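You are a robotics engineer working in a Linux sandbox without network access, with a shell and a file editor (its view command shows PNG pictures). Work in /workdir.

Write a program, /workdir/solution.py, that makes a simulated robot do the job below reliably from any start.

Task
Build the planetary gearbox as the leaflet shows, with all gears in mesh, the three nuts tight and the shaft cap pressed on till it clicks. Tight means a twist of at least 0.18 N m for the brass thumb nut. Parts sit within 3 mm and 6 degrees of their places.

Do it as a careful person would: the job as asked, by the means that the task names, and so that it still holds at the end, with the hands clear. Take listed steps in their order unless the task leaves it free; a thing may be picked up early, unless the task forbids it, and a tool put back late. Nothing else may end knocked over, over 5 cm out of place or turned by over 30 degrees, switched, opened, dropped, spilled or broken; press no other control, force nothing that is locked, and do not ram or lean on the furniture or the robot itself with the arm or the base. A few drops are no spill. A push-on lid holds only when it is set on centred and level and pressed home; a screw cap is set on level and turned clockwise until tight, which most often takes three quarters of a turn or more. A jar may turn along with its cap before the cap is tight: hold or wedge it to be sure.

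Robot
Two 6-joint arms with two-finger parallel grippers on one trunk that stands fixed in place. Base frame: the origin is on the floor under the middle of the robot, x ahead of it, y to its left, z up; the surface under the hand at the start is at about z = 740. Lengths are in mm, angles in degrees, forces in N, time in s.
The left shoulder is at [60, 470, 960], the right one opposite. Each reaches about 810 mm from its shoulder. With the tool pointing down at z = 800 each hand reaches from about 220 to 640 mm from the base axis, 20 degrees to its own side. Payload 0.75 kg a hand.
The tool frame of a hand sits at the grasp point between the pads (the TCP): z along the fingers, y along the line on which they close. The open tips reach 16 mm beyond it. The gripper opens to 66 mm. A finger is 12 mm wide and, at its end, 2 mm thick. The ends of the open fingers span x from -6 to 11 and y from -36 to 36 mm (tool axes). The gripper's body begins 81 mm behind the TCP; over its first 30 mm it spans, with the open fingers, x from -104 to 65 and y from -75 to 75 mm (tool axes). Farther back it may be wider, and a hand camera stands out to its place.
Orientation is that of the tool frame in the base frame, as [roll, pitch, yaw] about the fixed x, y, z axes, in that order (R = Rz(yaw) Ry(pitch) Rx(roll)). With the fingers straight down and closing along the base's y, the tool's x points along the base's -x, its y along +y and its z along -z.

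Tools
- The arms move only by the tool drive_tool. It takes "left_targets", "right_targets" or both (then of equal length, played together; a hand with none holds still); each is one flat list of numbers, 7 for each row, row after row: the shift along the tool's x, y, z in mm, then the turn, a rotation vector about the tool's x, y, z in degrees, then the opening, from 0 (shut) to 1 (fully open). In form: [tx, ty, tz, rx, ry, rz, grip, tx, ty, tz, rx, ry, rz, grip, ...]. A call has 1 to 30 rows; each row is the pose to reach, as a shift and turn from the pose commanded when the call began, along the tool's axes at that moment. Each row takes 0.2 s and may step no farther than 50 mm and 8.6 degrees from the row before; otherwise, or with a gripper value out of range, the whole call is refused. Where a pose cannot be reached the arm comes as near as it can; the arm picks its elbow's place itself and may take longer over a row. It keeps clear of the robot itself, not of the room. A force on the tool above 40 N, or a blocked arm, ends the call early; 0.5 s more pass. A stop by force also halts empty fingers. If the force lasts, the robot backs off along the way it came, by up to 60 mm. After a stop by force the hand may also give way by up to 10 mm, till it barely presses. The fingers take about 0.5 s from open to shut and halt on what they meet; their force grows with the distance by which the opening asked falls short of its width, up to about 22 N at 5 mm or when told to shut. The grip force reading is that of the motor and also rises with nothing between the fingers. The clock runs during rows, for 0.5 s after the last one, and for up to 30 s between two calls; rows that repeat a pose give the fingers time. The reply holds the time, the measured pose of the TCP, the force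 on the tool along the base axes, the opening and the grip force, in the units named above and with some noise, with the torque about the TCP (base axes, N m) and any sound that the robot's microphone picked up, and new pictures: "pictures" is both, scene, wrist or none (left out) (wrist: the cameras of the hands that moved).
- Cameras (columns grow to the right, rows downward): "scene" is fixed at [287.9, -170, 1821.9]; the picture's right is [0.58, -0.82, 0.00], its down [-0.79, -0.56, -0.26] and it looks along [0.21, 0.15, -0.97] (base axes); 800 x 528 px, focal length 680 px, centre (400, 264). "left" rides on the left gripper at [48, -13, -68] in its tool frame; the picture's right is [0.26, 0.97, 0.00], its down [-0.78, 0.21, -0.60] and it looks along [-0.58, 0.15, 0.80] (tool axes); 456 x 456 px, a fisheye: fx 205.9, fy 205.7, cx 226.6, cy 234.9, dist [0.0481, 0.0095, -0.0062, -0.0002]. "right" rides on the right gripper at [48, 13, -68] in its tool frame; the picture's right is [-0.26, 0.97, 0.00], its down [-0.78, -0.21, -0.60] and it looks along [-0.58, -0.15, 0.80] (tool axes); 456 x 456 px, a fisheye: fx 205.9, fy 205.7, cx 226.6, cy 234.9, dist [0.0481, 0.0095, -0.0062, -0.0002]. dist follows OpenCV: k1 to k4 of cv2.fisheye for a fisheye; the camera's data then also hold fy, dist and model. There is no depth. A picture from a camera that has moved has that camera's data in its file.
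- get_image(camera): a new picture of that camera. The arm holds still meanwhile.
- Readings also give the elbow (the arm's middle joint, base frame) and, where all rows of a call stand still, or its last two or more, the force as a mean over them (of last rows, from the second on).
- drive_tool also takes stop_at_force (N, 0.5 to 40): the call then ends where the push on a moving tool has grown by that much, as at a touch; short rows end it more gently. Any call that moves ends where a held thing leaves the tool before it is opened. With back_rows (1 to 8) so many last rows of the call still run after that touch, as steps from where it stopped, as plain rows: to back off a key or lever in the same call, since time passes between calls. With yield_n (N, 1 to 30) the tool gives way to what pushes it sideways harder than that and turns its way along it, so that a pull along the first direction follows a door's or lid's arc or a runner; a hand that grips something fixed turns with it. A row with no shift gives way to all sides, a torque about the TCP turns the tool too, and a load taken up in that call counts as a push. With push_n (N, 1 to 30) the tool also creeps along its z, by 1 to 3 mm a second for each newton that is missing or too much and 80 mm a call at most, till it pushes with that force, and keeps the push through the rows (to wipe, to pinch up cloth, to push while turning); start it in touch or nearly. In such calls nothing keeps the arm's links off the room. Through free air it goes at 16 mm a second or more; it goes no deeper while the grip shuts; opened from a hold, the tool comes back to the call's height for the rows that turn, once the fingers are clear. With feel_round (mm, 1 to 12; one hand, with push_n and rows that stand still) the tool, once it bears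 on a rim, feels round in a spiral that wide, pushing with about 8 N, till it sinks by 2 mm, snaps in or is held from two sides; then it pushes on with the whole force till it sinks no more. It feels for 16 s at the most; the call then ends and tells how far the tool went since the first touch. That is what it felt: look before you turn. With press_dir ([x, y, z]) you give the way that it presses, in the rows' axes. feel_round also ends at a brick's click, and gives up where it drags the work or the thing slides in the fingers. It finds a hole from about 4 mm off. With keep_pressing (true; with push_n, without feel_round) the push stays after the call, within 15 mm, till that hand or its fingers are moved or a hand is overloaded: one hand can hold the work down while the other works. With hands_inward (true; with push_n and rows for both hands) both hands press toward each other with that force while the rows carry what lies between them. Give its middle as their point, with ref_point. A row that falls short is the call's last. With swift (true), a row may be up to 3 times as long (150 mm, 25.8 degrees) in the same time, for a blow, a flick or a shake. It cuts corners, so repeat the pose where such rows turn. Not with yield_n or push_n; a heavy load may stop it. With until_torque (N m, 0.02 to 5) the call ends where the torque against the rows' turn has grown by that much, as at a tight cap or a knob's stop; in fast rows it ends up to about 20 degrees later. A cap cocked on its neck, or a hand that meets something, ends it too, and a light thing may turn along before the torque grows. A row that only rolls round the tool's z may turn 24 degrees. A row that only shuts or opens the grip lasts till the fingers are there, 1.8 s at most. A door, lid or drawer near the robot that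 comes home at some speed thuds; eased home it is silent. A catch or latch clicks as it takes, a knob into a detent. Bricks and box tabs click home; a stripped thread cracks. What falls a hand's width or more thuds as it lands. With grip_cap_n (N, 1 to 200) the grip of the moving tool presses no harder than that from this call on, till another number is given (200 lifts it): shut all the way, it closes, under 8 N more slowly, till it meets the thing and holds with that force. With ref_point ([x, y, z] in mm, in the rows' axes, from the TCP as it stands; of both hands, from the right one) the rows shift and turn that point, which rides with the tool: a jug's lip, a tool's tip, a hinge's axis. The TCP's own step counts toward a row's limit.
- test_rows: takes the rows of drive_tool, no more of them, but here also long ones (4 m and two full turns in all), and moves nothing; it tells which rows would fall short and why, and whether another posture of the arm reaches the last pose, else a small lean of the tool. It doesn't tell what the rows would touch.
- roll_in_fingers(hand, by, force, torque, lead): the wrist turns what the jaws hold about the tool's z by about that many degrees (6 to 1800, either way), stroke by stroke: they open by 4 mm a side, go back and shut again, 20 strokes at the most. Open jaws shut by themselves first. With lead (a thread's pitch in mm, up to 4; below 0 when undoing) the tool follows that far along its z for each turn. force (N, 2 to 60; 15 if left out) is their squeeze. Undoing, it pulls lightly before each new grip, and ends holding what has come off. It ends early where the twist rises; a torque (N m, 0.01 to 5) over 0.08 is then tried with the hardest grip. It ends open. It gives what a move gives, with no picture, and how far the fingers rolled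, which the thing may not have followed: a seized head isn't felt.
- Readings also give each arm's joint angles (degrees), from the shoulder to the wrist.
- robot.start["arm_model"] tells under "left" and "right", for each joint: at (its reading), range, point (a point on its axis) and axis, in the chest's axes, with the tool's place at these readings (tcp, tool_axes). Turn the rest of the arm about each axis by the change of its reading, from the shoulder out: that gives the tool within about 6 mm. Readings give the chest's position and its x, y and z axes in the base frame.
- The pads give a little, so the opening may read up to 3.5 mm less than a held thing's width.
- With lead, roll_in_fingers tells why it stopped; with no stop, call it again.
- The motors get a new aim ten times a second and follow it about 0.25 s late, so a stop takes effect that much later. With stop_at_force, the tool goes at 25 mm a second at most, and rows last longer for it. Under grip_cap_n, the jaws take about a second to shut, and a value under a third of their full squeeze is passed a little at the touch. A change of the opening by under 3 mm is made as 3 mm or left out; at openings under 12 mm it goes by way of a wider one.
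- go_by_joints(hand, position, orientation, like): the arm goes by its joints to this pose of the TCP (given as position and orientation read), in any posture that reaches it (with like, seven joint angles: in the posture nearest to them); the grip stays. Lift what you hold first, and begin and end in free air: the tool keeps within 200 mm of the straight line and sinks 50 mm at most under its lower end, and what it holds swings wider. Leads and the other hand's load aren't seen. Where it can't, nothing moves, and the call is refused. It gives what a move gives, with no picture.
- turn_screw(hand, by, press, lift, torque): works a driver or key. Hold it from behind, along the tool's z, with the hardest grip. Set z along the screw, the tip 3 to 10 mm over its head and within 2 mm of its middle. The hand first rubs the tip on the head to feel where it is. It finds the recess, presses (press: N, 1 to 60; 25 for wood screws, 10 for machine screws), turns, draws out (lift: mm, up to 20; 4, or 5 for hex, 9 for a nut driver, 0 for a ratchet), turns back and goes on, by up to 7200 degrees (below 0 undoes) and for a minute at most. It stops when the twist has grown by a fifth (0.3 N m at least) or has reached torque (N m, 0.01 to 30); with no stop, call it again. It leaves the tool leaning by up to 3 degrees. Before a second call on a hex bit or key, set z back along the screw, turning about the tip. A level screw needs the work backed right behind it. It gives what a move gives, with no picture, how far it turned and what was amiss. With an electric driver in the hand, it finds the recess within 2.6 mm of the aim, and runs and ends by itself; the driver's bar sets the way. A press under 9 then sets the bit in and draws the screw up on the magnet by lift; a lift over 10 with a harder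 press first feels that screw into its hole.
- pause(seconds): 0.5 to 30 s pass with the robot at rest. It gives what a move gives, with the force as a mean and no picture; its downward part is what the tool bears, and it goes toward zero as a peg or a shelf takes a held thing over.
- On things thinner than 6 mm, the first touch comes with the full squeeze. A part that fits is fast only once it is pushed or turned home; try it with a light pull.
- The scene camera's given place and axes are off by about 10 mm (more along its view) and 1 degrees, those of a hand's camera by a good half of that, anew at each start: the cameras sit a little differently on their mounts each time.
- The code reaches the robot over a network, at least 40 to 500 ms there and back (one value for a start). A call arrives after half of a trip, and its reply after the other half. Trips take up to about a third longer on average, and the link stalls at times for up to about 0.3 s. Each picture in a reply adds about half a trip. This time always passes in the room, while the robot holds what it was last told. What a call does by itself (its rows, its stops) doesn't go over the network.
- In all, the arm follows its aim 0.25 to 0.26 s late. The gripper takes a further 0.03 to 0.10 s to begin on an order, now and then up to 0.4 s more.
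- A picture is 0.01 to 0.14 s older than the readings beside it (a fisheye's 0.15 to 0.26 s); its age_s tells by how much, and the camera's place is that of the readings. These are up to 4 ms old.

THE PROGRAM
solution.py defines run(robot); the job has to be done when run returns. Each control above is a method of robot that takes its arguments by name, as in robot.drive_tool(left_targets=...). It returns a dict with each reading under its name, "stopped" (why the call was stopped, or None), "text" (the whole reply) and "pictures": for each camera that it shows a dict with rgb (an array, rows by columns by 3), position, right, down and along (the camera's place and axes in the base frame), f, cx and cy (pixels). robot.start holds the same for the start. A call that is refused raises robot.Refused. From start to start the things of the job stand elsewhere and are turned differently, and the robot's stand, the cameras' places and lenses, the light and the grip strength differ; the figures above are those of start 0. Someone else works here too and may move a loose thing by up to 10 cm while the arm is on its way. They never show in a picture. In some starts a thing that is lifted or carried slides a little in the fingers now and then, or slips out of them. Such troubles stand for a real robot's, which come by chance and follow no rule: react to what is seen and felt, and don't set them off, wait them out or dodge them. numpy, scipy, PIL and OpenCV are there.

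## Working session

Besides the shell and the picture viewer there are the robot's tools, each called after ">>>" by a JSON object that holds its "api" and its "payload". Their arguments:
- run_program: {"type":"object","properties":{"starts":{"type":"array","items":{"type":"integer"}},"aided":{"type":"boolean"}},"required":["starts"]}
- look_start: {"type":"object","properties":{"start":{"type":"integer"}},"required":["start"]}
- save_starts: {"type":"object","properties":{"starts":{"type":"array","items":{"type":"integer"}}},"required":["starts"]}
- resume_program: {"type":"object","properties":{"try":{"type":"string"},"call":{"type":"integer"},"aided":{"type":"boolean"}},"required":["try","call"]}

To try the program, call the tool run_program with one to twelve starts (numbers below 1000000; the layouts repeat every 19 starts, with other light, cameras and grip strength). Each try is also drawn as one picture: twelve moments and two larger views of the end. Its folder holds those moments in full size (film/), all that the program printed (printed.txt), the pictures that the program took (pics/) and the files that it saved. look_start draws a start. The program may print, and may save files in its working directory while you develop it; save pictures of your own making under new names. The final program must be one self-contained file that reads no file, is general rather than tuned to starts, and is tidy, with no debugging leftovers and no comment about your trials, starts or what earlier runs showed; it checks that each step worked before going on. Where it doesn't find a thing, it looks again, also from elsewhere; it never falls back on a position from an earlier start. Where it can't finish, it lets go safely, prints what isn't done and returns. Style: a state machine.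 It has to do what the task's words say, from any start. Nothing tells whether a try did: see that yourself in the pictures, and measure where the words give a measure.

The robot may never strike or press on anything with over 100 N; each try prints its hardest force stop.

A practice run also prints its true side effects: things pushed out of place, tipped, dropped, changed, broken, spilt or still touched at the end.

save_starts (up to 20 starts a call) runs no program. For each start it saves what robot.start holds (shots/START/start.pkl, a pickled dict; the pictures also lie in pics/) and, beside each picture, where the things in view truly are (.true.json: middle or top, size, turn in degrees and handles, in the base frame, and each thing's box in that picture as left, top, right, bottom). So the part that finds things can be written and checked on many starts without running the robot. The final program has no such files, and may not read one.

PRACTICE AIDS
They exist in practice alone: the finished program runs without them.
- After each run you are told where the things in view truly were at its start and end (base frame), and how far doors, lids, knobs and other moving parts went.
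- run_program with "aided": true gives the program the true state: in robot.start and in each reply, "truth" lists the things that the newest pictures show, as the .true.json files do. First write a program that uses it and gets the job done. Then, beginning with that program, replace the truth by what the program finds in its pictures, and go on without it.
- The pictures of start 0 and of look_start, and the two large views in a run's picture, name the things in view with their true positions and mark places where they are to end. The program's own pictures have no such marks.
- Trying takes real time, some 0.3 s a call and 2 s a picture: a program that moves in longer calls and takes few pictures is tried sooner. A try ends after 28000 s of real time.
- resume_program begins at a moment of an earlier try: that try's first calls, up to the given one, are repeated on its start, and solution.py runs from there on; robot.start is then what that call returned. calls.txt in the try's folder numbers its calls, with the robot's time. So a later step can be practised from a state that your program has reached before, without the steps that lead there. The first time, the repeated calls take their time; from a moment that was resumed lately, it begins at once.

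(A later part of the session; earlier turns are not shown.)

```bash
cd /workdir; cat src/a_geom.py src/b_vision.py
```

```text
import functools

import cv2
import numpy as np
from scipy import ndimage
from scipy.spatial import ConvexHull
from scipy.spatial.transform import Rotation

# --------------------------------------------------------------------------------------
# Poses (4 x 4 matrices, mm and degrees) and the kinematics of an arm
# --------------------------------------------------------------------------------------
UP = np.array([0.0, 0.0, 1.0])
UPPER_ARM = np.array([59.55, 0.0, 300.0])
FOREARM = 300.0
WRIST_TO_TCP = 199.75
JOINT_LOW = np.array([-170.0, -100.0, 16.0, -170.0, 7.0, -172.0])
JOINT_HIGH = np.array([170.0, 68.5, 170.0, 170.0, 122.0, 172.0])


def turn(vector):
    """The rotation matrix of a rotation vector."""
    return cv2.Rodrigues(np.radians(np.asarray(vector, float)))[0]


def turn_of(matrix):
    """The rotation vector of a rotation matrix."""
    return Rotation.from_matrix(matrix[:3, :3]).as_rotvec(degrees=True)


def about_z(angle):
    c, s = np.cos(np.radians(angle)), np.sin(np.radians(angle))
    return np.array([[c, -s, 0.0], [s, c, 0.0], [0.0, 0.0, 1.0]])


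def about_y(angle):
    c, s = np.cos(np.radians(angle)), np.sin(np.radians(angle))
    return np.array([[c, 0.0, s], [0.0, 1.0, 0.0], [-s, 0.0, c]])


def pose(place=(0, 0, 0), axes=None):
    result = np.eye(4)
    result[:3, 3] = place
    if axes is not None:
        result[:3, :3] = axes
    return result


def inverse(frame):
    return pose(-frame[:3, :3].T @ frame[:3, 3], frame[:3, :3].T)


def apply(frame, points):
    return np.asarray(points, float) @ frame[:3, :3].T + frame[:3, 3]


def nudged(frame, twist):
    """The frame turned about its origin by twist[:3] and shifted by twist[3:]."""
    return pose(frame[:3, 3] + twist[3:], turn(twist[:3]) @ frame[:3, :3])


def twist_between(first, second):
    return np.r_[turn_of(second[:3, :3] @ first[:3, :3].T), second[:3, 3] - first[:3, 3]]


def shifted(frame, shift):
    return pose(frame[:3, 3] + shift, frame[:3, :3])


def raised(frame, height):
    return shifted(frame, height * UP)


def spun(frame, angle):
    """The frame turned about its own z."""
    return frame @ pose(axes=about_z(angle))


def wrap(angle, period=360.0):
    return (angle + period / 2) % period - period / 2


def length(vector):
    return float(np.linalg.norm(vector))


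def unit(vector):
    return vector / (np.linalg.norm(vector, axis=-1, keepdims=True) + 1e-12)


def heading(vector):
    return float(np.degrees(np.arctan2(vector[1], vector[0])))


def toward(angle):
    """Level unit vectors with these headings."""
    angle = np.radians(angle)
    return np.stack([np.cos(angle), np.sin(angle), np.zeros_like(angle)], -1)


def levelled(frame):
    """The frame stood upright."""
    return pose(frame[:3, 3], turn(unit(np.cross(frame[:3, 2], UP)) * lean_of(frame)) @ frame[:3, :3])


def yaw_of(frame):
    return heading(levelled(frame)[:, 0])


def lean_of(frame):
    return float(np.degrees(np.arccos(np.clip(frame[2, 2], -1, 1))))


def tool_axes(azimuth, lean, camera_up=True):
    """Fingers leaning from straight down toward the azimuth, closing along a level line."""
    return about_z(azimuth) @ about_y(180 - lean) @ about_z(180 * camera_up)


def forward(joints):
    """The tool's pose, seen from the shoulder."""
    upper = about_z(joints[0]) @ about_y(joints[1])
    fore = upper @ about_y(joints[2])
    tool = fore @ about_z(joints[3]) @ about_y(joints[4]) @ about_z(joints[5])
    return pose(upper @ UPPER_ARM + FOREARM * fore[:, 2] + WRIST_TO_TCP * tool[:, 2], tool)


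def backward(tool):
    """The joints for tool poses seen from the shoulder; a straight elbow where it is too far."""
    x, y, z = np.moveaxis(tool[..., :3, 3] - WRIST_TO_TCP * tool[..., :3, 2], -1, 0)
    upper, crook = length(UPPER_ARM), np.arctan2(UPPER_ARM[0], UPPER_ARM[2])
    bend = np.arccos(np.clip((x * x + y * y + z * z - upper ** 2 - FOREARM ** 2) / (2 * upper * FOREARM), -1, 1))
    waist = np.arctan2(y, x)
    shoulder = np.arctan2(np.hypot(x, y), z) - np.arctan2(FOREARM * np.sin(bend), upper + FOREARM * np.cos(bend)) - crook
    pitch = (shoulder + bend + crook)[..., None]
    out = np.cos(waist)[..., None] * tool[..., 0, :3] + np.sin(waist)[..., None] * tool[..., 1, :3]
    aside = np.cos(waist)[..., None] * tool[..., 1, :3] - np.sin(waist)[..., None] * tool[..., 0, :3]
    across = np.cos(pitch) * out - np.sin(pitch) * tool[..., 2, :3]
    along = np.sin(pitch) * out + np.cos(pitch) * tool[..., 2, :3]
    return np.degrees(np.stack([waist, shoulder, bend + crook, np.arctan2(aside[..., 2], across[..., 2]),
                                np.arccos(np.clip(along[..., 2], -1, 1)), np.arctan2(along[..., 1], -along[..., 0])], -1))


def joint_room(joints):
    """How far the joints stay inside their ranges (below 0: outside)."""
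    return np.minimum(joints - JOINT_LOW, JOINT_HIGH - joints).min(-1)


def jacobian(joints, point=(0, 0, 0)):
    """Turn (degrees) and shift of a point of the tool per degree of each joint, seen from the shoulder."""
    upper = about_z(joints[0]) @ about_y(joints[1])
    fore = upper @ about_y(joints[2])
    tool = forward(joints)
    elbow = upper @ UPPER_ARM
    wrist = elbow + FOREARM * fore[:, 2]
    axes = np.array([UP, upper[:, 1], upper[:, 1], fore[:, 2], fore @ about_z(joints[3])[:, 1], tool[:3, 2]])
    arms = apply(tool, point) - np.array([0 * UP, 0 * UP, elbow, wrist, wrist, wrist])
    return np.vstack([axes.T, np.radians(np.cross(axes, arms)).T])


# --------------------------------------------------------------------------------------
# Pictures of a hand camera, and fitting the edges of a known shape to them
# --------------------------------------------------------------------------------------
FIELD_OF_VIEW = 62.0
FINGER_BODY = np.array([(-2, 0, 16), (8, 0, 16), (-2, 2, 16), (8, 2, 16), (18, 25, -36), (24, 31, -46),
                        (27, 31, -54), (29, 6, -50), (18, 5, -36), (-27, 6.7, -50), (-27, 28, -50),
                        (-34, 8, -72), (-34, 30, -72), (28, 8, -66), (28, 30, -66)], float)
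FINGER_FACES = ConvexHull(FINGER_BODY).equations
BAR = (10.0, -71.3)
HUES = {"light": (0.33, 0.34, 0.33), "teal": (-1.0, 0.5, 0.5), "yellow": (0.5, 0.5, -1.3), "red": (1.0, -1.0, 0.0),
        "blue": (-0.7, -0.3, 1.0), "green": (-0.7, 1.0, -0.3), "white": (0.0, 0.0, 1.0), "steel": (-0.9, 0.0, 1.4)}


class Lens:
    """A fisheye lens."""

    def __init__(self, picture):
        self.focal = np.array([picture["f"], picture["fy"]])
        self.centre = np.array([picture["cx"], picture["cy"]])
        self.dist = picture["dist"]
        rows, columns = np.indices(picture["rgb"].shape[:2])
        self.field = self.rays(np.dstack([columns, rows])).astype(np.float32)
        self.inside = self.field[..., 2] > np.cos(np.radians(FIELD_OF_VIEW))
        self.inside[:3] = self.inside[-3:] = self.inside[:, :3] = self.inside[:, -3:] = False

    def stretch(self, angle):
        square, k = angle * angle, self.dist
        return 1 + square * (k[0] + square * (k[1] + square * (k[2] + square * k[3])))

    def project(self, points):
        aside = np.hypot(points[..., 0], points[..., 1]) + 1e-9
        angle = np.minimum(np.arctan2(aside, points[..., 2]), 1.7)
        return (angle * self.stretch(angle) / aside)[..., None] * points[..., :2] * self.focal + self.centre

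    def rays(self, pixels):
        flat = (pixels - self.centre) / self.focal
        angle = bent = np.linalg.norm(flat, axis=-1, keepdims=True) + 1e-9
        for _ in range(6):
            angle = bent / self.stretch(angle)
        return np.concatenate([np.sin(angle) * flat / bent, np.cos(angle)], -1)


def sample(image, pixels, smooth=True):
    """The image's values at these pixels, which may have any shape."""
    flat = pixels.reshape(-1, 2).astype(np.float32)
    padded = np.resize(flat, (len(flat) // 1024 + 1, 1024, 2)) if len(flat) else np.zeros((1, 1, 2), np.float32)
    values = cv2.remap(image, padded, None, cv2.INTER_LINEAR if smooth else cv2.INTER_NEAREST)
    return values.reshape(-1, *image.shape[2:])[:len(flat)].reshape(pixels.shape[:-1] + image.shape[2:])


class Shot:
    """A picture with the joints and the opening at that moment, and where its camera was."""

    def __init__(self, rgb, lens, joints, gap):
        self.rgb, self.lens, self.joints, self.gap = rgb.astype(np.float32), lens, joints, gap
        self.camera = self.mount = self.free = None
        self.planes = {}

    def locate(self, camera, mount):
        """Set the camera's pose in the room and on the tool, and mask the fingers."""
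        self.camera, self.mount = camera, mount
        rays = self.lens.field @ np.float32(mount[:3, :3].T)
        hidden = np.uint8(~self.lens.inside | (rays[..., 2] * (mount[0, 3] - BAR[0]) < -rays[..., 0] * (BAR[1] - mount[2, 3])))
        for side in (-1, 1):
            body = apply(inverse(mount), (FINGER_BODY + (0, self.gap / 2, 0)) * (1, side, 1))
            along = np.linspace(0, 1, 12)[:, None, None, None]
            pixels = self.lens.project((body[:, None] * along + body[None] * (1 - along)).reshape(-1, 3))
            cv2.fillConvexPoly(hidden, cv2.convexHull(np.int32(np.round(pixels))), 1)
        self.free = ndimage.distance_transform_edt(hidden == 0).astype(np.float32)

    @property
    def tool(self):
        return self.camera @ inverse(self.mount)

    @property
    def eye(self):
        return self.camera[:3, 3]

    def plane(self, hue):
        if hue not in self.planes:
            self.planes[hue] = self.rgb @ np.float32(HUES[hue])
        return self.planes[hue]

    def pixels(self, points):
        return self.lens.project((points - self.eye) @ self.camera[:3, :3])

    def sees(self, points, margin=2.0):
        return sample(self.free, self.pixels(np.asarray(points, float))) > margin

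    def sees_between_fingers(self, points):
        """Which points of a held part no finger stands in front of."""
        ends = np.vstack([self.mount[:3, 3], apply(inverse(self.tool), points)])
        seen = sample(np.uint8(self.lens.inside), self.pixels(points), False) > 0
        for side in (-1, 1):
            outside = (ends * (1, side, 1) - (0, self.gap / 2 + 0.3, 0)) @ FINGER_FACES[:, :3].T + FINGER_FACES[:, 3]
            fall = outside[1:] - outside[0]
            crossing = outside[1:] / np.where(abs(fall) < 1e-9, 1e-9, fall)
            seen &= np.where(fall > 0, crossing, 0).max(1).clip(0) >= np.where(fall < 0, crossing, 1).min(1)
        return seen

    def on_level(self, pixels, height):
        """Where the rays through these pixels meet a level plane."""
        rays = self.lens.rays(np.asarray(pixels, float)) @ self.camera[:3, :3].T
        return self.eye + rays * (height - self.eye[2]) / np.minimum(rays[..., 2:], -0.02)


def level_grid(middle, reach, step):
    """Points of a level square; rows run along y, columns along x."""
    line = np.arange(-reach, reach + step / 2, step)
    return np.dstack([*np.meshgrid(line, line), np.zeros((len(line), len(line)))]) + middle


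def hidden_by(drums, eye, points):
    """Which points the upright drums (x, y, low, high, radius) hide from the eye."""
    if not len(drums):
        return np.zeros(len(points), bool)
    drums, way = np.asarray(drums, float), (eye - points)[:, None]
    rise = np.where(abs(way[..., 2]) < 1e-6, 1e-6, way[..., 2])
    ends = [(drums[:, k] + inset - points[:, 2:]) / rise for k, inset in ((2, 0.3), (3, -0.3))]
    first, last = np.maximum(np.minimum(*ends), 0), np.minimum(np.maximum(*ends), 1)
    offset = points[:, None, :2] - drums[:, :2]
    nearest = np.clip(-(offset * way[..., :2]).sum(-1) / ((way[..., :2] ** 2).sum(-1) + 1e-9), first, last)
    apart = np.linalg.norm(offset + nearest[..., None] * way[..., :2], axis=-1)
    return ((first < last) & (apart < drums[:, 4] - 0.3)).any(1)


class Shape:
    """The edges of a thing in its own frame.

    An edge point holds: place (3), direction (3), outward (3), the drop to the lower rim that
    makes the outline on the near side, the step (1: brighter inside, -1: darker, 0: either)
    and the hue in which it shows.
    """

    def __init__(self):
        self.points = np.zeros((0, 12))
        self.walls, self.solids, self.bulk = [], [], []

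    def add(self, places, directions, outward, step, hue="light", drop=0.0):
        tail = np.tile([drop, step, list(HUES).index(hue)], (len(places), 1))
        self.points = np.vstack([self.points, np.hstack([places, np.broadcast_to(directions, places.shape),
                                                         np.broadcast_to(outward, places.shape), tail])])
        return self

    def rim(self, middle, radius, step, hue="light", drop=0.0, arc=(0, 360), spacing=1.2):
        count = int(np.clip(np.radians(arc[1] - arc[0]) * radius / spacing, 6, 160))
        angles = arc[0] + (arc[1] - arc[0]) * (np.arange(count) + 0.5) / count
        return self.add(middle + radius * toward(angles), toward(angles + 90), toward(angles), step, hue, drop)

    def line(self, start, end, outward, step, hue="light", drop=0.0, spacing=1.5):
        start, end = np.array(start, float), np.array(end, float)
        along = np.linspace(0, 1, max(2, int(length(end - start) / spacing)))[:, None]
        return self.add(start + along * (end - start), unit(end - start), np.array(outward, float), step, hue, drop)

    def wall(self, middle, radius, drop, step, hue="light"):
        """The two straight outlines of an upright drum whose top is at the middle."""
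        self.walls.append((np.array(middle, float), radius, drop, step, hue))
        return self

    def solid(self, middle, radius, drop):
        self.solids.append((middle[0], middle[1], middle[2] - drop, middle[2], radius))
        return self

    def bulge(self, middles, radius):
        """Drums with their tops at these middles, which the gripper has to keep clear of."""
        self.bulk += [(*middle, radius) for middle in np.atleast_2d(middles)]
        return self

    def seen_from(self, eye):
        """The edge points that show from this place."""
        view = Shape()
        view.points = self.points.copy()
        near = ((eye - self.points[:, :3]) * self.points[:, 6:9]).sum(1) > 0
        view.points[:, 2] -= near * self.points[:, 9]
        for middle, radius, drop, step, hue in self.walls:
            apart = length((eye - middle)[:2])
            if apart > 3 * radius:
                for side in (-1, 1):
                    outward = toward(heading(eye - middle) + side * np.degrees(np.arccos(radius / apart)))
                    top = middle + radius * outward
                    view.line(top - UP, top - (drop - 1) * UP, outward, step, hue)
        return view.points[~hidden_by(self.solids, eye, view.points[:, :3])]


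def edge_profiles(shot, edges, frame, reach):
    """Pixels and normals of the edges, and the steepness of the picture across each of them.

    The frame leads from the edges' own axes to those of the camera.
    """
    places = apply(frame, edges[:, :3])
    pixels = shot.lens.project(places)
    along = unit(shot.lens.project(places + 0.1 * edges[:, 3:6] @ frame[:3, :3].T) - pixels)
    normals = along[:, ::-1] * (1, -1)
    outward = shot.lens.project(places + 0.1 * edges[:, 6:9] @ frame[:3, :3].T) - pixels
    normals = normals * np.where((outward * normals).sum(1) < 0, -1, 1)[:, None]
    across = np.arange(-reach - 3, reach + 3.1, 0.5)
    spots = (pixels[:, None, None] + across[:, None, None] * normals[:, None, None]
             + np.array([-0.7, 0.7])[:, None] * along[:, None, None])
    values = np.zeros(spots.shape[:2], np.float32)
    for index in np.unique(edges[:, 11]):
        chosen = edges[:, 11] == index
        values[chosen] = sample(shot.plane(list(HUES)[int(index)]), spots[chosen]).mean(-1)
    slope = -2 * ndimage.gaussian_filter1d(values, 1.6, axis=1, order=1)[:, 5:-5]
    return pixels, normals, np.where(edges[:, 10:11] == 0, abs(slope), slope * edges[:, 10:11])


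def match_edges(shot, edges, frame, reach):
    """For each edge point: the pixel where it truly shows, the normal there, and a weight."""
    pixels, normals, slope = edge_profiles(shot, edges, frame, reach)
    across = (np.arange(slope.shape[1]) - (slope.shape[1] - 1) / 2) / 2
    before, here, after = slope[:, :-2], slope[:, 1:-1], slope[:, 2:]
    merit = np.where((here >= before) & (here > after), here, 0) * np.exp(-(across[1:-1] / reach) ** 2)
    best = np.arange(len(edges)), merit.argmax(1)
    bend = np.minimum(before[best] - 2 * here[best] + after[best], -1e-6)
    shift = across[1:-1][best[1]] + np.clip((before[best] - after[best]) / (4 * bend), -0.3, 0.3)
    weights = np.where(merit[best] > 0, np.clip((here[best] - 1.0) / 8.0, 0, 1), 0)
    return pixels + shift[:, None] * normals, normals, weights


def edge_equations(shot, edges, frame, reach):
    """Rows that tie a twist of the edges' frame (in its own axes) to how far each edge is off."""
    found, normals, weights = match_edges(shot, edges, frame, reach)
    places = apply(frame, edges[:, :3])
    pixels = shot.lens.project(places)
    slopes = np.stack([((shot.lens.project(places + 0.05 * frame[:3, k]) - pixels) * normals).sum(1) / 0.05
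                       for k in range(3)], 1)
    return np.hstack([np.radians(np.cross(edges[:, :3], slopes)), slopes]), ((found - pixels) * normals).sum(1), weights


class Fit:
    """A fitted pose, what the edges tell of its twist, and the share of the edges that matched."""

    def __init__(self, frame, information, share, count):
        self.frame, self.information, self.share, self.count = frame, information, share, count


def own_twist(first, second):
    """The twist from one frame to another in the axes of the first."""
    return twist_between(np.eye(4), inverse(first) @ second)


def fit_edges(views, frame, spread, reaches, expected=None):
    """Move the frame till its edges lie on those of the pictures.

    views(frame) lists (shot, camera pose, edges); spread says how far each part of the
    twist may be from the expected frame; reaches says how many pixels to search, round by round.
    """
    expected = frame if expected is None else expected
    prior = np.diag(1.0 / np.square(spread))
    fit = Fit(frame, np.zeros((6, 6)), 0.0, 0)
    for reach in reaches:
        parts = [edge_equations(shot, edges, inverse(camera) @ fit.frame, reach)
                 for shot, camera, edges in views(fit.frame) if len(edges)]
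        if not parts:
            return Fit(fit.frame, np.zeros((6, 6)), 0.0, 0)
        rows, misses, weights = (np.concatenate(column) for column in zip(*parts))
        twist, pull = np.zeros(6), prior @ own_twist(fit.frame, expected)
        for width in (reach, reach / 2, max(reach / 4, 0.5), max(reach / 5, 0.4)):
            trusted = weights / (1 + ((misses - rows @ twist) / width) ** 2) ** 2
            information = (rows * trusted[:, None]).T @ rows
            twist = np.linalg.solve(information + prior, rows.T @ (trusted * misses) + pull)
        matched = (weights > 0.1) & (abs(misses - rows @ twist) < 0.8)
        fit = Fit(fit.frame @ nudged(np.eye(4), twist), information, float(matched.mean()), int(matched.sum()))
    return fit


def edges_in_view(shot, shape, frame, others=()):
    """The edges of a placed shape that neither the fingers nor the other drums hide."""
    edges = shape.seen_from(apply(inverse(frame), shot.eye))
    places = apply(frame, edges[:, :3])
    seen = shot.sees(places, 3.5)
    near = np.linalg.norm(places - shot.tool[:3, 3], axis=1) < 26
    if near.any():
        seen[near] = shot.sees_between_fingers(places[near])
    return edges[seen & ~hidden_by(others, shot.eye, places)]


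def fit_shape(shots, shape, frame, spread, reaches=(4, 2.5, 1.5, 1.5), others=(), expected=None):
    return fit_edges(lambda now: [(shot, shot.camera, edges_in_view(shot, shape, now, others)) for shot in shots],
                     frame, spread, reaches, expected)


def edge_strength(shot, shape, frame, others=()):
    """How well the picture bears out the shape's edges at this very pose."""
    edges = edges_in_view(shot, shape, frame, others)
    if len(edges) < 8:
        return 0.0
    return float(np.clip(edge_profiles(shot, edges, inverse(shot.camera) @ frame, 1)[2].max(1), -8, 12).mean())


def finger_edges(gap, eye):
    """The edges of both fingers in the tool frame that stand out against the room."""
    shape = Shape()
    for side in (-1, 1):
        def at(x, y, z):
            return x, side * (y + gap / 2), z
        if side * eye[1] < gap / 2 - 6:
            shape.line(at(-3.0, 0.15, 13.4), at(-25.1, 6.33, -46.7), (-1, 0, 0), -1, spacing=2.7)
        shape.line(at(0.2, -0.12, 16), at(5.8, -0.12, 16), (0, 0, 1), -1, spacing=0.9)
        shape.line(at(8.18, 3.16, 13.4), at(16.8, 22.67, -30.8), (0.5, side, 0), -1, spacing=2.0)
    return shape.points


def fit_mount(shots, given):
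    """Where the camera truly sits on the tool, from the fingers in pictures with several openings."""
    steps = np.arange(-24, 25, 2.0)
    shifts = np.stack(np.meshgrid(steps, steps, steps), -1).reshape(-1, 3)
    score = np.zeros(len(shifts))
    for shot in shots:
        edges = finger_edges(shot.gap, given[:3, 3])[::3]
        normals = edge_profiles(shot, edges, inverse(given), 1)[1]
        pixels = shot.lens.project((edges[:, :3] - given[:3, 3] - shifts[:, None]) @ given[:3, :3])
        soft = np.log(cv2.GaussianBlur(shot.plane("light"), (0, 0), 2) + 10)
        score += (sample(soft, pixels + 4 * normals) - sample(soft, pixels - 4 * normals)).mean(1)
    mount = shifted(given, shifts[score.argmax()])

    def views(tool):
        result = []
        for shot in shots:
            edges = finger_edges(shot.gap, (inverse(tool) @ mount)[:3, 3])
            pixels = shot.lens.project(apply(inverse(mount) @ tool, edges[:, :3]))
            result.append((shot, mount, edges[sample(np.uint8(shot.lens.inside), pixels, False) > 0]))
        return result
    fit = fit_edges(views, np.eye(4), (0.7, 0.7, 0.7, 10, 10, 10), (6, 4, 3, 2, 2))
    fit.frame = inverse(fit.frame) @ mount
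    return fit
```

```bash
cd /workdir; cat src/c_parts.py
```

```text
# --------------------------------------------------------------------------------------
# The kit. The base's frame lies in the middle of the top of its disc, x toward a socket.
# --------------------------------------------------------------------------------------
ORIGIN = np.zeros(3)
DISC_LEVEL = 756.5
BOARD, TABLE = -8.5, -16.5
DISC_RADIUS = 87.1
SOCKET_TOP, POST_TOP, STUD_TOP, LEDGE_TOP, POCKET_TOP = 12.9, 33.2, 53.1, 11.0, 9.3
SOCKETS = 36.0 * toward(np.array([0.0, 120.0, 240.0]))
POSTS = 75.1 * toward(np.array([60.0, 180.0, 300.0]))


def base_shape(outline=True, sockets=(0, 1, 2), pocket=True, ledges=True, posts=True):
    shape = Shape().bulge(ORIGIN, DISC_RADIUS).bulge(SOCKETS + 15 * UP, 8).bulge(POCKET_TOP * UP, 15)
    shape.bulge(POSTS + POST_TOP * UP, 8).bulge(POSTS + STUD_TOP * UP, 3).bulge(0.83 * POSTS + 15 * UP, 10)
    if outline:
        shape.rim(np.zeros(3), DISC_RADIUS, -1, drop=-BOARD)
    for index, socket in enumerate(SOCKETS + SOCKET_TOP * UP):
        shape.solid(socket, 7.5, SOCKET_TOP)
        if index in sockets:
            shape.rim(socket, 4.1, -1).rim(socket, 7.8, 1, spacing=2.5)
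    if pocket:
        shape.rim(POCKET_TOP * UP, 14.6, 1, spacing=3).rim(POCKET_TOP * UP, 11.8, -1, spacing=3)
    for post in POSTS:
        shape.solid(post + POST_TOP * UP, 7.8, POST_TOP).solid(post + STUD_TOP * UP, 3.0, STUD_TOP)
        if posts:
            shape.wall(post + POST_TOP * UP, 7.8, POST_TOP - LEDGE_TOP, -1)
            shape.rim(post + POST_TOP * UP, 7.8, 0, spacing=2).rim(post + STUD_TOP * UP, 2.3, 1, "white")
        if ledges:
            out, aside = unit(post), np.cross(UP, unit(post))
            front = 55.5 * out + LEDGE_TOP * UP
            shape.line(front - 6 * aside, front + 6 * aside, -out, 1)
    return shape


def find_disc(shot, level):
    """The middle of the dark disc as a picture of a roughly known camera shows it, or None."""
    grid = level_grid(shot.on_level(shot.lens.centre, level), 400, 4.0)
    pixels = shot.pixels(grid)
    valid = np.float32((sample(shot.free, pixels) > 3) & (np.linalg.norm(grid - shot.eye, axis=-1) < 600))
    shade = np.log(sample(cv2.GaussianBlur(shot.plane("light"), (0, 0), 1.0), pixels) + 15) * valid
    offsets = level_grid(np.zeros(3), 128, 4.0)
    apart = np.linalg.norm(offsets, axis=-1)
    sector = (np.arctan2(offsets[..., 1], offsets[..., 0]) % (2 * np.pi) * 8 / (2 * np.pi)).astype(int)

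    def mean(area):
        kernel = np.float32(area) / area.sum()
        seen = cv2.filter2D(valid, -1, kernel, borderType=cv2.BORDER_CONSTANT)
        total = cv2.filter2D(shade, -1, kernel, borderType=cv2.BORDER_CONSTANT)
        return np.where(seen > 0.4, total / np.maximum(seen, 0.1), np.nan)
    best = 0.25, None, None
    for scale in (0.88, 1.0, 1.14):
        radius = scale * DISC_RADIUS
        steps = np.array([mean((sector == k) & (apart > radius + 3) & (apart < radius + 22))
                          - mean((sector == k) & (apart < radius - 3) & (apart > radius - 30)) for k in range(8)])
        score = np.sort(np.where(np.isnan(steps), 0.1, steps), axis=0)[:5].mean(0)
        if score.max() > best[0]:
            best = score.max(), grid[np.unravel_index(score.argmax(), score.shape)], scale
    return None if best[1] is None else shot.eye + (best[1] - shot.eye) / best[2]


def find_base(shot, level):
    """The base's pose in a picture of a roughly known camera, or None."""
    middle = find_disc(shot, level)
    if middle is None:
        return None
    disc = fit_shape([shot], base_shape(True, (), False, False, False), pose(middle), (4, 4, 0.01, 30, 30, 30),
                     (10, 8, 5, 3, 2)).frame
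    details = base_shape(outline=False)
    angles = np.arange(-60, 60, 2.0)
    best = angles[np.argmax([edge_strength(shot, details, spun(disc, angle)) for angle in angles])]
    fit = fit_shape([shot], base_shape(), spun(disc, best), (4, 4, 4, 30, 30, 30), (3, 2.5, 2, 1.5, 1.5))
    return fit if fit.share > 0.45 and fit.count > 100 else None


def add_teeth(shape, count, flank, hue, inward=False):
    """The flanks (radius, half thickness) of the teeth on a top face; one tooth points along x."""
    flank = np.array(flank, float)
    for angle in np.arange(count) * 360.0 / count:
        out, aside = toward(angle), toward(angle + 90)
        for side in (-1, 1):
            corners = flank[:, :1] * out + side * flank[:, 1:] * aside
            shape.add((corners[1:] + corners[:-1]) / 2, unit(np.diff(corners, axis=0)), side * aside, 1, hue)
        if not inward:
            gap = toward(angle + 180 / count)
            shape.add(np.array([GEAR_ROOT * gap]), np.cross(UP, gap), gap, 1, hue)
    return shape


GEAR_ROOT = 15.6
GEAR_FLANK = ((16.4, 1.65), (17.6, 1.5), (18.6, 1.15), (19.6, 0.65))
RING_FLANK = ((52.6, 0.7), (54.0, 1.25), (55.4, 1.9))
CRANK_ARM = 40.0


def dowel_shape():
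    return Shape().rim(ORIGIN, 3.1, 1, "steel", spacing=0.6).solid(ORIGIN, 4.0, 30).bulge(ORIGIN, 4.0)


def bearing_shape():
    shape = Shape().rim(ORIGIN, 9.5, 1, "blue").rim(ORIGIN, 6.0, -1, "blue")
    return shape.rim(ORIGIN, 9.5, -1).rim(ORIGIN, 6.0, 1).solid(ORIGIN, 11.0, 7).bulge(ORIGIN, 11.0)


def planet_shape():
    shape = add_teeth(Shape(), 18, GEAR_FLANK, "teal").rim(ORIGIN, 4.2, -1, "teal")
    return shape.solid(ORIGIN, 17.0, 14).bulge(ORIGIN, 20.0)


def sun_shape():
    shape = add_teeth(Shape(), 18, GEAR_FLANK, "yellow").solid(ORIGIN, 17.0, 14).solid(31 * UP, 7.0, 31)
    shape.rim(39 * UP, 3.1, 1, "steel", spacing=0.8).solid(39 * UP, 4.0, 8)
    return shape.bulge(ORIGIN, 20.0).bulge(31 * UP, 7.0).bulge(39 * UP, 4.0)


def ring_shape():
    shape = add_teeth(Shape(), 54, RING_FLANK, "red", True).rim(ORIGIN, 64.0, 1, "red", drop=14)
    return shape.bulge(58.2 * toward(np.arange(0.0, 360.0, 10.0)), 6.0)


def cover_shape():
    shape = Shape().rim(ORIGIN, 7.6, -1, "white").bulge(ORIGIN, 17.0)
    for angle in (0.0, 120.0, 240.0):
        out, aside = toward(angle), toward(angle + 90)
        shape.rim(ORIGIN, 17.0, 1, "white", arc=(angle + 34, angle + 86))
        shape.rim(75 * out, 11.0, 1, "white", arc=(angle - 125, angle + 125)).rim(75 * out, 3.6, -1, "white")
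        shape.bulge(np.arange(20, 70, 9)[:, None] * out, 8.0).bulge(75 * out, 11.0)
        for side in (-1, 1):
            shape.line(18 * out + side * 8 * aside, 63 * out + side * 8 * aside, side * aside, 1, "white", spacing=2.5)
    return shape


def nut_shape():
    shape = Shape().rim(ORIGIN, 13.0, 1, "yellow", drop=8.7).rim(ORIGIN, 3.35, -1, spacing=0.8)
    return shape.solid(ORIGIN, 13.0, 9).bulge(ORIGIN, 13.0)


def crank_shape():
    shape = Shape().rim(ORIGIN, 13.0, 1, "green", drop=8, arc=(35, 325)).bulge(ORIGIN, 13.0)
    for angle in np.arange(30.0, 360.0, 60.0):
        out, aside = toward(angle), toward(angle + 90)
        shape.line(6.1 * out - 2.4 * aside, 6.1 * out + 2.4 * aside, out, -1, "green", spacing=1.1)
    for side in (-1, 1):
        shape.line((15, 7 * side, 0), (31, 7 * side, 0), (0, side, 0), 1, "green", drop=8)
    handle = np.array([CRANK_ARM, 0.0, 26.0])
    shape.rim(handle, 6.9, -1, drop=25).wall(handle, 6.9, 20, -1).solid(handle, 6.9, 26)
    return shape.bulge(handle, 7.0).bulge([(18, 0, 0), (28, 0, 0)], 7.0)


def cap_shape():
    shape = Shape().rim(ORIGIN, 9.2, 1, "red", drop=14, spacing=1.0).wall(ORIGIN, 9.2, 14, 1, "red")
    return shape.solid(ORIGIN, 9.2, 15).bulge(ORIGIN, 9.5)


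class Hold:
    """Where on a part the corner of the fingers goes, which way they point, and the width between them."""

    def __init__(self, point, azimuth, width, cost=0.0):
        self.point, self.azimuth, self.width, self.cost = np.array(point, float), azimuth, width, cost

    def tool(self, lean):
        """The tool's pose in the frame of the part."""
        axes = tool_axes(self.azimuth, lean)
        return pose(self.point + toward(self.azimuth) - axes @ CORNER, axes)


class Kind:
    """A sort of part: how far it reaches below its frame, and after what turn it looks the same (0: any)."""

    def __init__(self, name, shape, depth, period, holds):
        self.name, self.shape, self.depth, self.period, self.holds = name, shape, depth, period, holds
        bulk = np.array(shape.bulk)
        self.radius = float((np.hypot(bulk[:, 0], bulk[:, 1]) + bulk[:, 3]).max())


def all_round(point, width, cost=lambda azimuth: 0.0):
    return [Hold(point, azimuth, width, cost(azimuth)) for azimuth in np.arange(0.0, 360.0, 5.0)]


CORNER = np.array([-2.0, 0.0, 16.0])
BASE_SHAPE = base_shape()
DOWEL = Kind("dowel", dowel_shape(), 30, 0, all_round(-14 * UP, 8))
BEARING = Kind("bearing", bearing_shape(), 7, 0, all_round(-4 * UP, 22))
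SUN = Kind("sun gear", sun_shape(), 22, 20, all_round(5 * UP, 14))
PLANET = Kind("planet gear", planet_shape(), 14, 20, all_round(-5.5 * UP, 39.5, lambda azimuth: abs(wrap(azimuth, 20)) / 8))
RING = Kind("ring gear", ring_shape(), 14, 360 / 54, [Hold(58.2 * toward(angle) - 7 * UP, angle + side, 12)
                                                      for angle in np.arange(0.5, 54) * 360 / 54 for side in (-90, 90)])
COVER = Kind("cover", cover_shape(), 10, 120, [Hold(32 * toward(angle) - 6 * UP, angle + side, 16)
                                               for angle in (0.0, 120.0, 240.0) for side in (0, 180)])
NUT = Kind("nut", nut_shape(), 14, 0, all_round(-6.5 * UP, 26))
CRANK = Kind("crank", crank_shape(), 8.5, 360, [hold for hold in all_round(-5.5 * UP, 26) if abs(wrap(hold.azimuth, 180)) < 42]
             + all_round((CRANK_ARM, 0, 12), 14, lambda azimuth: 3.0))
CAP = Kind("cap", cap_shape(), 15, 0, all_round(-8 * UP, 19))


class Part:
    def __init__(self, kind, frame):
        self.kind, self.frame, self.seat = kind, frame, None

    @property
    def place(self):
        return self.frame[:3, 3]


def placed_bulk(shape, frame):
    """The drums (x, y, top, radius) that a placed shape fills."""
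    bulk = np.array(shape.bulk)
    middles = apply(frame, bulk[:, :3])
    return np.c_[middles[:, :2], middles[:, 2] + bulk[:, 3] * np.sin(np.radians(lean_of(frame))), bulk[:, 3]]


def placed_solids(shape, frame):
    """The drums (x, y, low, high, radius) with which a placed shape hides what lies behind it."""
    return [(*apply(frame, (x, y, high))[:2], frame[2, 3] + low, frame[2, 3] + high, radius)
            for x, y, low, high, radius in shape.solids]
```

```bash
cd /workdir; cat src/d_arm.py src/e_plan.py
```

```text
# --------------------------------------------------------------------------------------
# One arm: its true geometry, its moves and its camera
# --------------------------------------------------------------------------------------
FULL_GAP = 66.0
PLAY = np.array([0.27, 0.75, 0.60, 0.13, 0.12, 0.26])
STILL = np.array([0.015, 0.03, 0.03, 0.08, 0.05, 0.15])




def gripper_points(gap):
    """Points on the fingers, then on the underside of the gripper's body, in the tool frame."""
    sections = np.array([(-2, 8, 0, 2, 16), (-22, 18, 5, 25, -36), (-27, 28, 6, 31, -50), (-34, 28, 8, 30, -72)], float)
    depths = np.r_[16:-36:-3.5, -36:-73:-6]
    points = []
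    for low, high, inner, outer, z in zip(*(np.interp(-depths, -sections[:, 4], column) for column in sections.T)):
        for x, y in ((low, inner), (low, (inner + outer) / 2), (low, outer), ((low + high) / 2, outer), (high, inner), (high, outer)):
            points += [(x, y + gap / 2, z), (x, -y - gap / 2, z)]
    body = [(x, y, z) for x, z in ((-104, -96), (-92, -90), (-78, -84), (-60, -81), (-45, -81), (-96, -112), (-86, -128))
            for y in (-22, -11, 0, 11, 22)]
    body += [(x, y, -81) for x in (-30, 10) for y in range(-75, 76, 10)] + [(65, y, -81) for y in (-30, -15, 0, 15, 30)]
    return np.array(points, float), np.array(body, float)


def clearance(points, drums):
    """How near the points come to drums (x, y, top, radius) that stand on the table."""
    aside = np.hypot(points[:, :1] - drums[:, 0], points[:, 1:2] - drums[:, 1]) - drums[:, 3]
    above = points[:, 2:] - drums[:, 2]
    return float(np.where((aside > 0) & (above > 0), np.hypot(aside, above), np.maximum(aside, above)).min())


def camera_pose(picture):
    axes = np.array([picture["right"], picture["down"], picture["along"]]).T
    return pose(picture["position"], Rotation.from_matrix(axes).as_matrix())


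class Hand:
    """Poses are true ones in the frame of the work; joints are as they are read.

    A joint lags behind its aim by its play. slack is the reading less the aim.
    """

    def __init__(self, robot, side):
        self.robot, self.side = robot, side
        self.sign = 1 if side == "left" else -1
        self.given_shoulder = pose((60.0, 470.0 * self.sign, 960.0))
        self.shoulder, self.offsets = self.given_shoulder, np.zeros(6)
        self.slack, self.opening = np.zeros(6), FULL_GAP
        self.reply = self.joints = None
        self.read(robot.start)
        picture = robot.start["pictures"][side]
        self.lens = Lens(picture)
        self.given_mount = self.mount = inverse(self.tool) @ camera_pose(picture)
        self.fingers, self.sightings = None, []

    def read(self, reply):
        self.reply = reply
        axes = Rotation.from_euler("xyz", reply[self.side + "_orientation"], degrees=True).as_matrix()
        self.joints = backward(inverse(self.given_shoulder) @ pose(reply[self.side + "_position"], axes))

    @property
    def tool(self):
        return self.tool_at(self.joints)

    @property
    def gap(self):
        return self.reply[self.side + "_finger_gap"]

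    @property
    def force(self):
        return self.shoulder[:3, :3] @ self.reply[self.side + "_force"]

    def tool_at(self, joints):
        return self.shoulder @ forward(joints + self.offsets)

    def joints_for(self, tool):
        joints = backward(inverse(self.shoulder) @ tool) - self.offsets
        joints[..., 5] = wrap(joints[..., 5])
        return joints

    def strain(self, tools):
        """How ill these poses of the tool suit the arm; infinite where it cannot take them."""
        joints = self.joints_for(tools)
        room = joint_room(joints)
        strain = (np.maximum(45 - joints[..., 2], 0) / 14) ** 2 + (np.maximum(28 - joints[..., 4], 0) / 8) ** 2
        strain += (np.maximum(9 - room, 0) / 4) ** 2 + (np.maximum(abs(joints[..., 3]) - 50, 0) / 30) ** 2
        strain += (np.maximum(125 - abs(joints[..., 5]), 0) / 60) ** 2
        return np.where(room > 1.5, strain, np.inf)

    def reaches(self, tool, room=0.0):
        return joint_room(self.joints_for(tool)) > room

    def bearing_to(self, place):
        """The heading from the shoulder to a place."""
        return heading(np.asarray(place)[:2] - self.shoulder[:2, 3])

    # ----- pictures and calibration

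    def shot(self, reply=None):
        picture = (reply or self.robot.get_image(camera=self.side))["pictures"][self.side]
        joints = backward(inverse(self.given_shoulder) @ camera_pose(picture) @ inverse(self.given_mount))
        return self.locate(Shot(picture["rgb"], self.lens, joints, self.gap))

    def locate(self, shot):
        shot.locate(self.tool_at(shot.joints) @ self.mount, self.mount)
        return shot

    def learn(self, shot, fit):
        """Refit shoulder, joint offsets and camera mount to all sightings of the base so far."""
        spread = np.linalg.inv(fit.information + 1e-4 * np.eye(6)) + np.diag(np.square([0.1] * 3 + [0.4] * 3))
        self.sightings.append((shot.joints, inverse(shot.camera) @ fit.frame, np.linalg.cholesky(np.linalg.inv(spread)).T))
        finger_weight = np.linalg.cholesky(self.fingers.information + np.diag([2.0] * 3 + [0.01] * 3)).T

        def model(change):
            return (nudged(self.shoulder, change[:6]), self.offsets + np.r_[0, change[6:11]],
                    nudged(self.mount, change[11:]))

        def misses(change):
            shoulder, offsets, mount = model(change)
            seen = [weight @ own_twist(shoulder @ forward(joints + offsets) @ mount @ base, np.eye(4))
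                    for joints, base, weight in self.sightings]
            return np.concatenate([miss / np.sqrt(1 + length(miss) / 6) for miss in seen]
                                  + [shoulder[2, :2] / 0.005, [(shoulder[2, 3] + DISC_LEVEL - 960) / 12], offsets / 2.5,
                                     finger_weight @ twist_between(np.eye(4), self.fingers.frame @ inverse(mount))])
        for _ in range(3):
            now = misses(np.zeros(17))
            slopes = np.array([(misses(0.01 * step) - now) / 0.01 for step in np.eye(17)]).T
            self.shoulder, self.offsets, self.mount = model(-np.linalg.solve(slopes.T @ slopes + 1e-4 * np.eye(17),
                                                                             slopes.T @ now))
        self.locate(shot)

    # ----- moves

    def send(self, aims, hold=1, **options):
        """Drive through these aims of the joints; the slack is kept track of."""
        start = inverse(forward(self.joints - self.slack))
        aims = list(aims) + [aims[-1]] * hold
        for first in range(0, len(aims), 30):
            rows = []
            for aim in aims[first:first + 30]:
                step = start @ forward(aim)
                rows += [*step[:3, 3], *turn_of(step), self.opening / FULL_GAP]
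            extra = options if first + 30 >= len(aims) else {k: v for k, v in options.items() if k != "pictures"}
            self.read(self.robot.drive_tool(**{self.side + "_targets": [float(value) for value in rows]}, **extra))
            start = inverse(forward(aim))
            self.slack = np.zeros(6) if self.reply["stopped"] else wrap(self.joints - aim)
            if self.reply["stopped"]:
                break
        return self.reply

    def aims_through(self, goals, pace, gain=1.0):
        """Aims that take the joints through the goals, with their play taken up beforehand."""
        aims, here, lead = [], self.joints, -self.slack
        for goal in goals:
            way = goal - here
            lead = np.where(abs(way) > STILL, lead + gain * (np.sign(way) * PLAY - lead), lead)
            count = 1
            while True:
                part = [here + lead + way * k / count for k in range(1, count + 1)]
                frames = [forward(aim) for aim in [aims[-1] if aims else self.joints - self.slack] + part]
                steps = np.array([twist_between(a, b) for a, b in zip(frames, frames[1:])])
                excess = max(np.linalg.norm(steps[:, :3], axis=1).max() / 8.2, np.linalg.norm(steps[:, 3:], axis=1).max() / 48,
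                             length(forward(goal)[:3, 3] - forward(here)[:3, 3]) / count / pace)
                if excess <= 1:
                    break
                count = max(count + 1, int(count * excess))
            aims, here = aims + part, goal
        return aims, lead

    def move(self, *tools, pace=25.0, look=False, gain=1.0, **options):
        """Go through these poses of the tool in free air. With look, return a picture from the last one."""
        path = [self.joints] + [np.clip(self.joints_for(tool), JOINT_LOW, JOINT_HIGH) for tool in tools]
        aims, lead = self.aims_through(path[1:], pace, gain)
        self.send(aims, **(dict(hold=2, pictures="wrist") if look else {}), **options)
        moved = self.joints - path[0]
        nearby = np.where(abs(moved) > 0.6 * PLAY, -np.sign(moved) * PLAY, self.slack)
        if not self.reply["stopped"]:
            self.slack = np.clip(np.where(abs(np.diff(path, axis=0)).sum(0) > 1.5, -lead, nearby), -PLAY, PLAY)
        return self.shot(self.reply) if look else None

    def travel(self, goal, height, look=False):
        """Rise till all of the gripper is above this height, cross over and come down to the goal."""
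        points = np.vstack(gripper_points(self.opening))
        for extra in range(0, 300, 15):
            ends = [raised(tool, max(0.0, height + extra - apply(tool, points)[:, 2].min())) for tool in (self.tool, goal)]
            path = np.linspace(*np.clip(self.joints_for(np.array(ends)), JOINT_LOW, JOINT_HIGH), 16)
            if min(apply(self.tool_at(joints), points)[:, 2].min() for joints in path) > height - 6:
                break
        rises = [raised(tool, rise) for tool, end, order in ((self.tool, ends[0], 1), (goal, ends[1], -1))
                 for rise in np.linspace(0, end[2, 3] - tool[2, 3], 3)[::order]]
        return self.move(*rises[1:], pace=40, look=look)

    def glide(self, shift, point, spin=0.0, look=False, dither=0.0):
        """One small step down of a point of the tool. The wrist, which has little play, steers it sideways."""
        axes = self.tool[:3, :3]
        lever = axes @ (point + (0, 0, WRIST_TO_TCP))
        sway = np.radians(np.cross(axes.T[:2], lever))
        tilt = np.linalg.solve(sway[:, :2].T, shift[:2])
        drop = min(shift[2] - tilt @ sway[:, 2], 0.0)
        self.rock = -getattr(self, 'rock', 1)
        aim = forward(self.joints - self.slack)
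        aim = aim @ pose(-WRIST_TO_TCP * UP) @ pose(axes=turn((*tilt, dither * self.rock))) @ pose(WRIST_TO_TCP * UP)
        self.send([backward(raised(aim, drop))], **(dict(hold=2, pictures="wrist") if look else dict(hold=0)))
        self.slack = np.clip(self.slack, -PLAY, PLAY)
        return self.shot(self.reply) if look else None

    def grip(self, opening, look=False, **options):
        self.opening = float(np.clip(opening, 0, FULL_GAP))
        self.send([self.joints - self.slack], **(dict(hold=2, pictures="wrist") if look else dict(hold=0)), **options)
        return self.shot(self.reply) if look else None

    def view_pose(self, place, height, swing=20.0, lean=35.0):
        """A pose above the place with the camera looking down on it, or as near as the arm gets."""
        place = np.array([place[0], place[1], height], float)
        inward = -toward(self.bearing_to(place))
        for _ in range(60):
            tool = pose(place, tool_axes(self.bearing_to(place) - self.sign * swing, lean))
            joints = self.joints_for(tool)
            if joints[1] < 62 and joints[2] > 26:
                break
            place = place + 10 * inward
        return tool


# --------------------------------------------------------------------------------------
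# Choosing the hand and the hold with which a part is taken and set down
# --------------------------------------------------------------------------------------
LEANS = (22, 28, 33, 37, 41, 44, 47, 50)
TAKING_ROOM, LEAVING_ROOM = 14.0, 7.0


class Carry:
    """A way to carry a part: the hand, its hold, the tool in the part's frame and where the part is to go."""

    def __init__(self, hand, hold, tool, goal, cost):
        self.hand, self.hold, self.tool, self.goal, self.cost = hand, hold, tool, goal, cost


def crowding(tool, gap, drums, floor):
    """What it costs that the gripper comes this near to the drums and the floor."""
    fingers, body = (apply(tool, points) for points in gripper_at(round(gap)))
    drums = drums[np.linalg.norm(drums[:, :2] - tool[:2, 3], axis=1) < 200 + drums[:, 3]]
    room = min(fingers[:, 2].min() - floor + 5, body[:, 2].min() - BOARD - 2)
    if len(drums):
        room = min(room, clearance(fingers, drums), clearance(body, drums) - 3)
    return np.inf if room < 1.0 else 8.0 / room


gripper_at = functools.lru_cache(None)(gripper_points)


def lowest_point(kind, frame):
    return frame[2, 3] - kind.depth * frame[2, 2] - kind.radius * np.sin(np.radians(lean_of(frame)))


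def ways_to_take(hand, kind, frame, drums):
    """(cost, hold, tool in the part's frame) for all ways in which this hand can take a part, the best first."""
    ways, floor = [], min(BOARD, lowest_point(kind, frame))
    drums = np.vstack([drums, placed_bulk(kind.shape, frame)])
    for lean in LEANS:
        tools = np.array([hold.tool(lean) for hold in kind.holds])
        costs = hand.strain(frame @ tools) + ((lean - 36) / 12) ** 2
        sides = np.sign(hand.joints_for(frame @ tools)[:, 5])
        kept = {}
        for index in np.argsort(costs)[:np.isfinite(costs).sum()]:
            hold, tool = kind.holds[index], frame @ tools[index]
            group = sides[index], round(hold.azimuth % kind.period if kind.period else 0), hold.width
            if len(kept.get(group, ())) < 1 or kept[group][0] > costs[index] + hold.cost + 0.6:
                cost = costs[index] + hold.cost + crowding(tool, hold.width + TAKING_ROOM, drums, floor) + awkward_view(tool)
                if cost < kept.get(group, (np.inf,))[0]:
                    kept[group] = cost, hold, tools[index]
        ways += kept.values()
    return sorted(ways, key=lambda way: way[0])


def awkward_view(tool):
    """What it costs that the camera is not above the fingers."""
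    return (max(0.0, 0.25 - tool[2, 0]) * 4) ** 2


def way_to_leave(hand, hold, tool, goals, drums, side, limit=np.inf):
    """The cost and the goal at which a part in this hold is best let go."""
    tools = goals @ tool
    costs = hand.strain(tools) + 2.5 * (np.sign(hand.joints_for(tools)[:, 5]) != side)
    best = limit, None
    for index in np.argsort(costs):
        if costs[index] + 0.3 >= best[0]:
            break
        cost = costs[index] + crowding(tools[index], hold.width + LEAVING_ROOM, drums, TABLE)
        if cost < best[0]:
            best = cost, goals[index]
    return best


def plan_carry(hands, kind, frame, goals, drums, limit=np.inf):
    """The best way to bring a part from its frame to one of the goals, or None."""
    best = None
    for hand in hands:
        for cost, hold, tool in ways_to_take(hand, kind, frame, drums):
            if cost >= limit:
                break
            rest, goal = way_to_leave(hand, hold, tool, goals, drums, np.sign(hand.joints_for(frame @ tool)[5]), limit - cost)
            if goal is not None:
                best, limit = Carry(hand, hold, tool, goal, cost + rest), cost + rest
    return best


def turned_goals(frame, period):
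    """All poses in which a part that looks the same after this turn fills the frame."""
    return np.array([spun(frame, angle) for angle in np.arange(0.0, 359.0, period or 4.0)])
```

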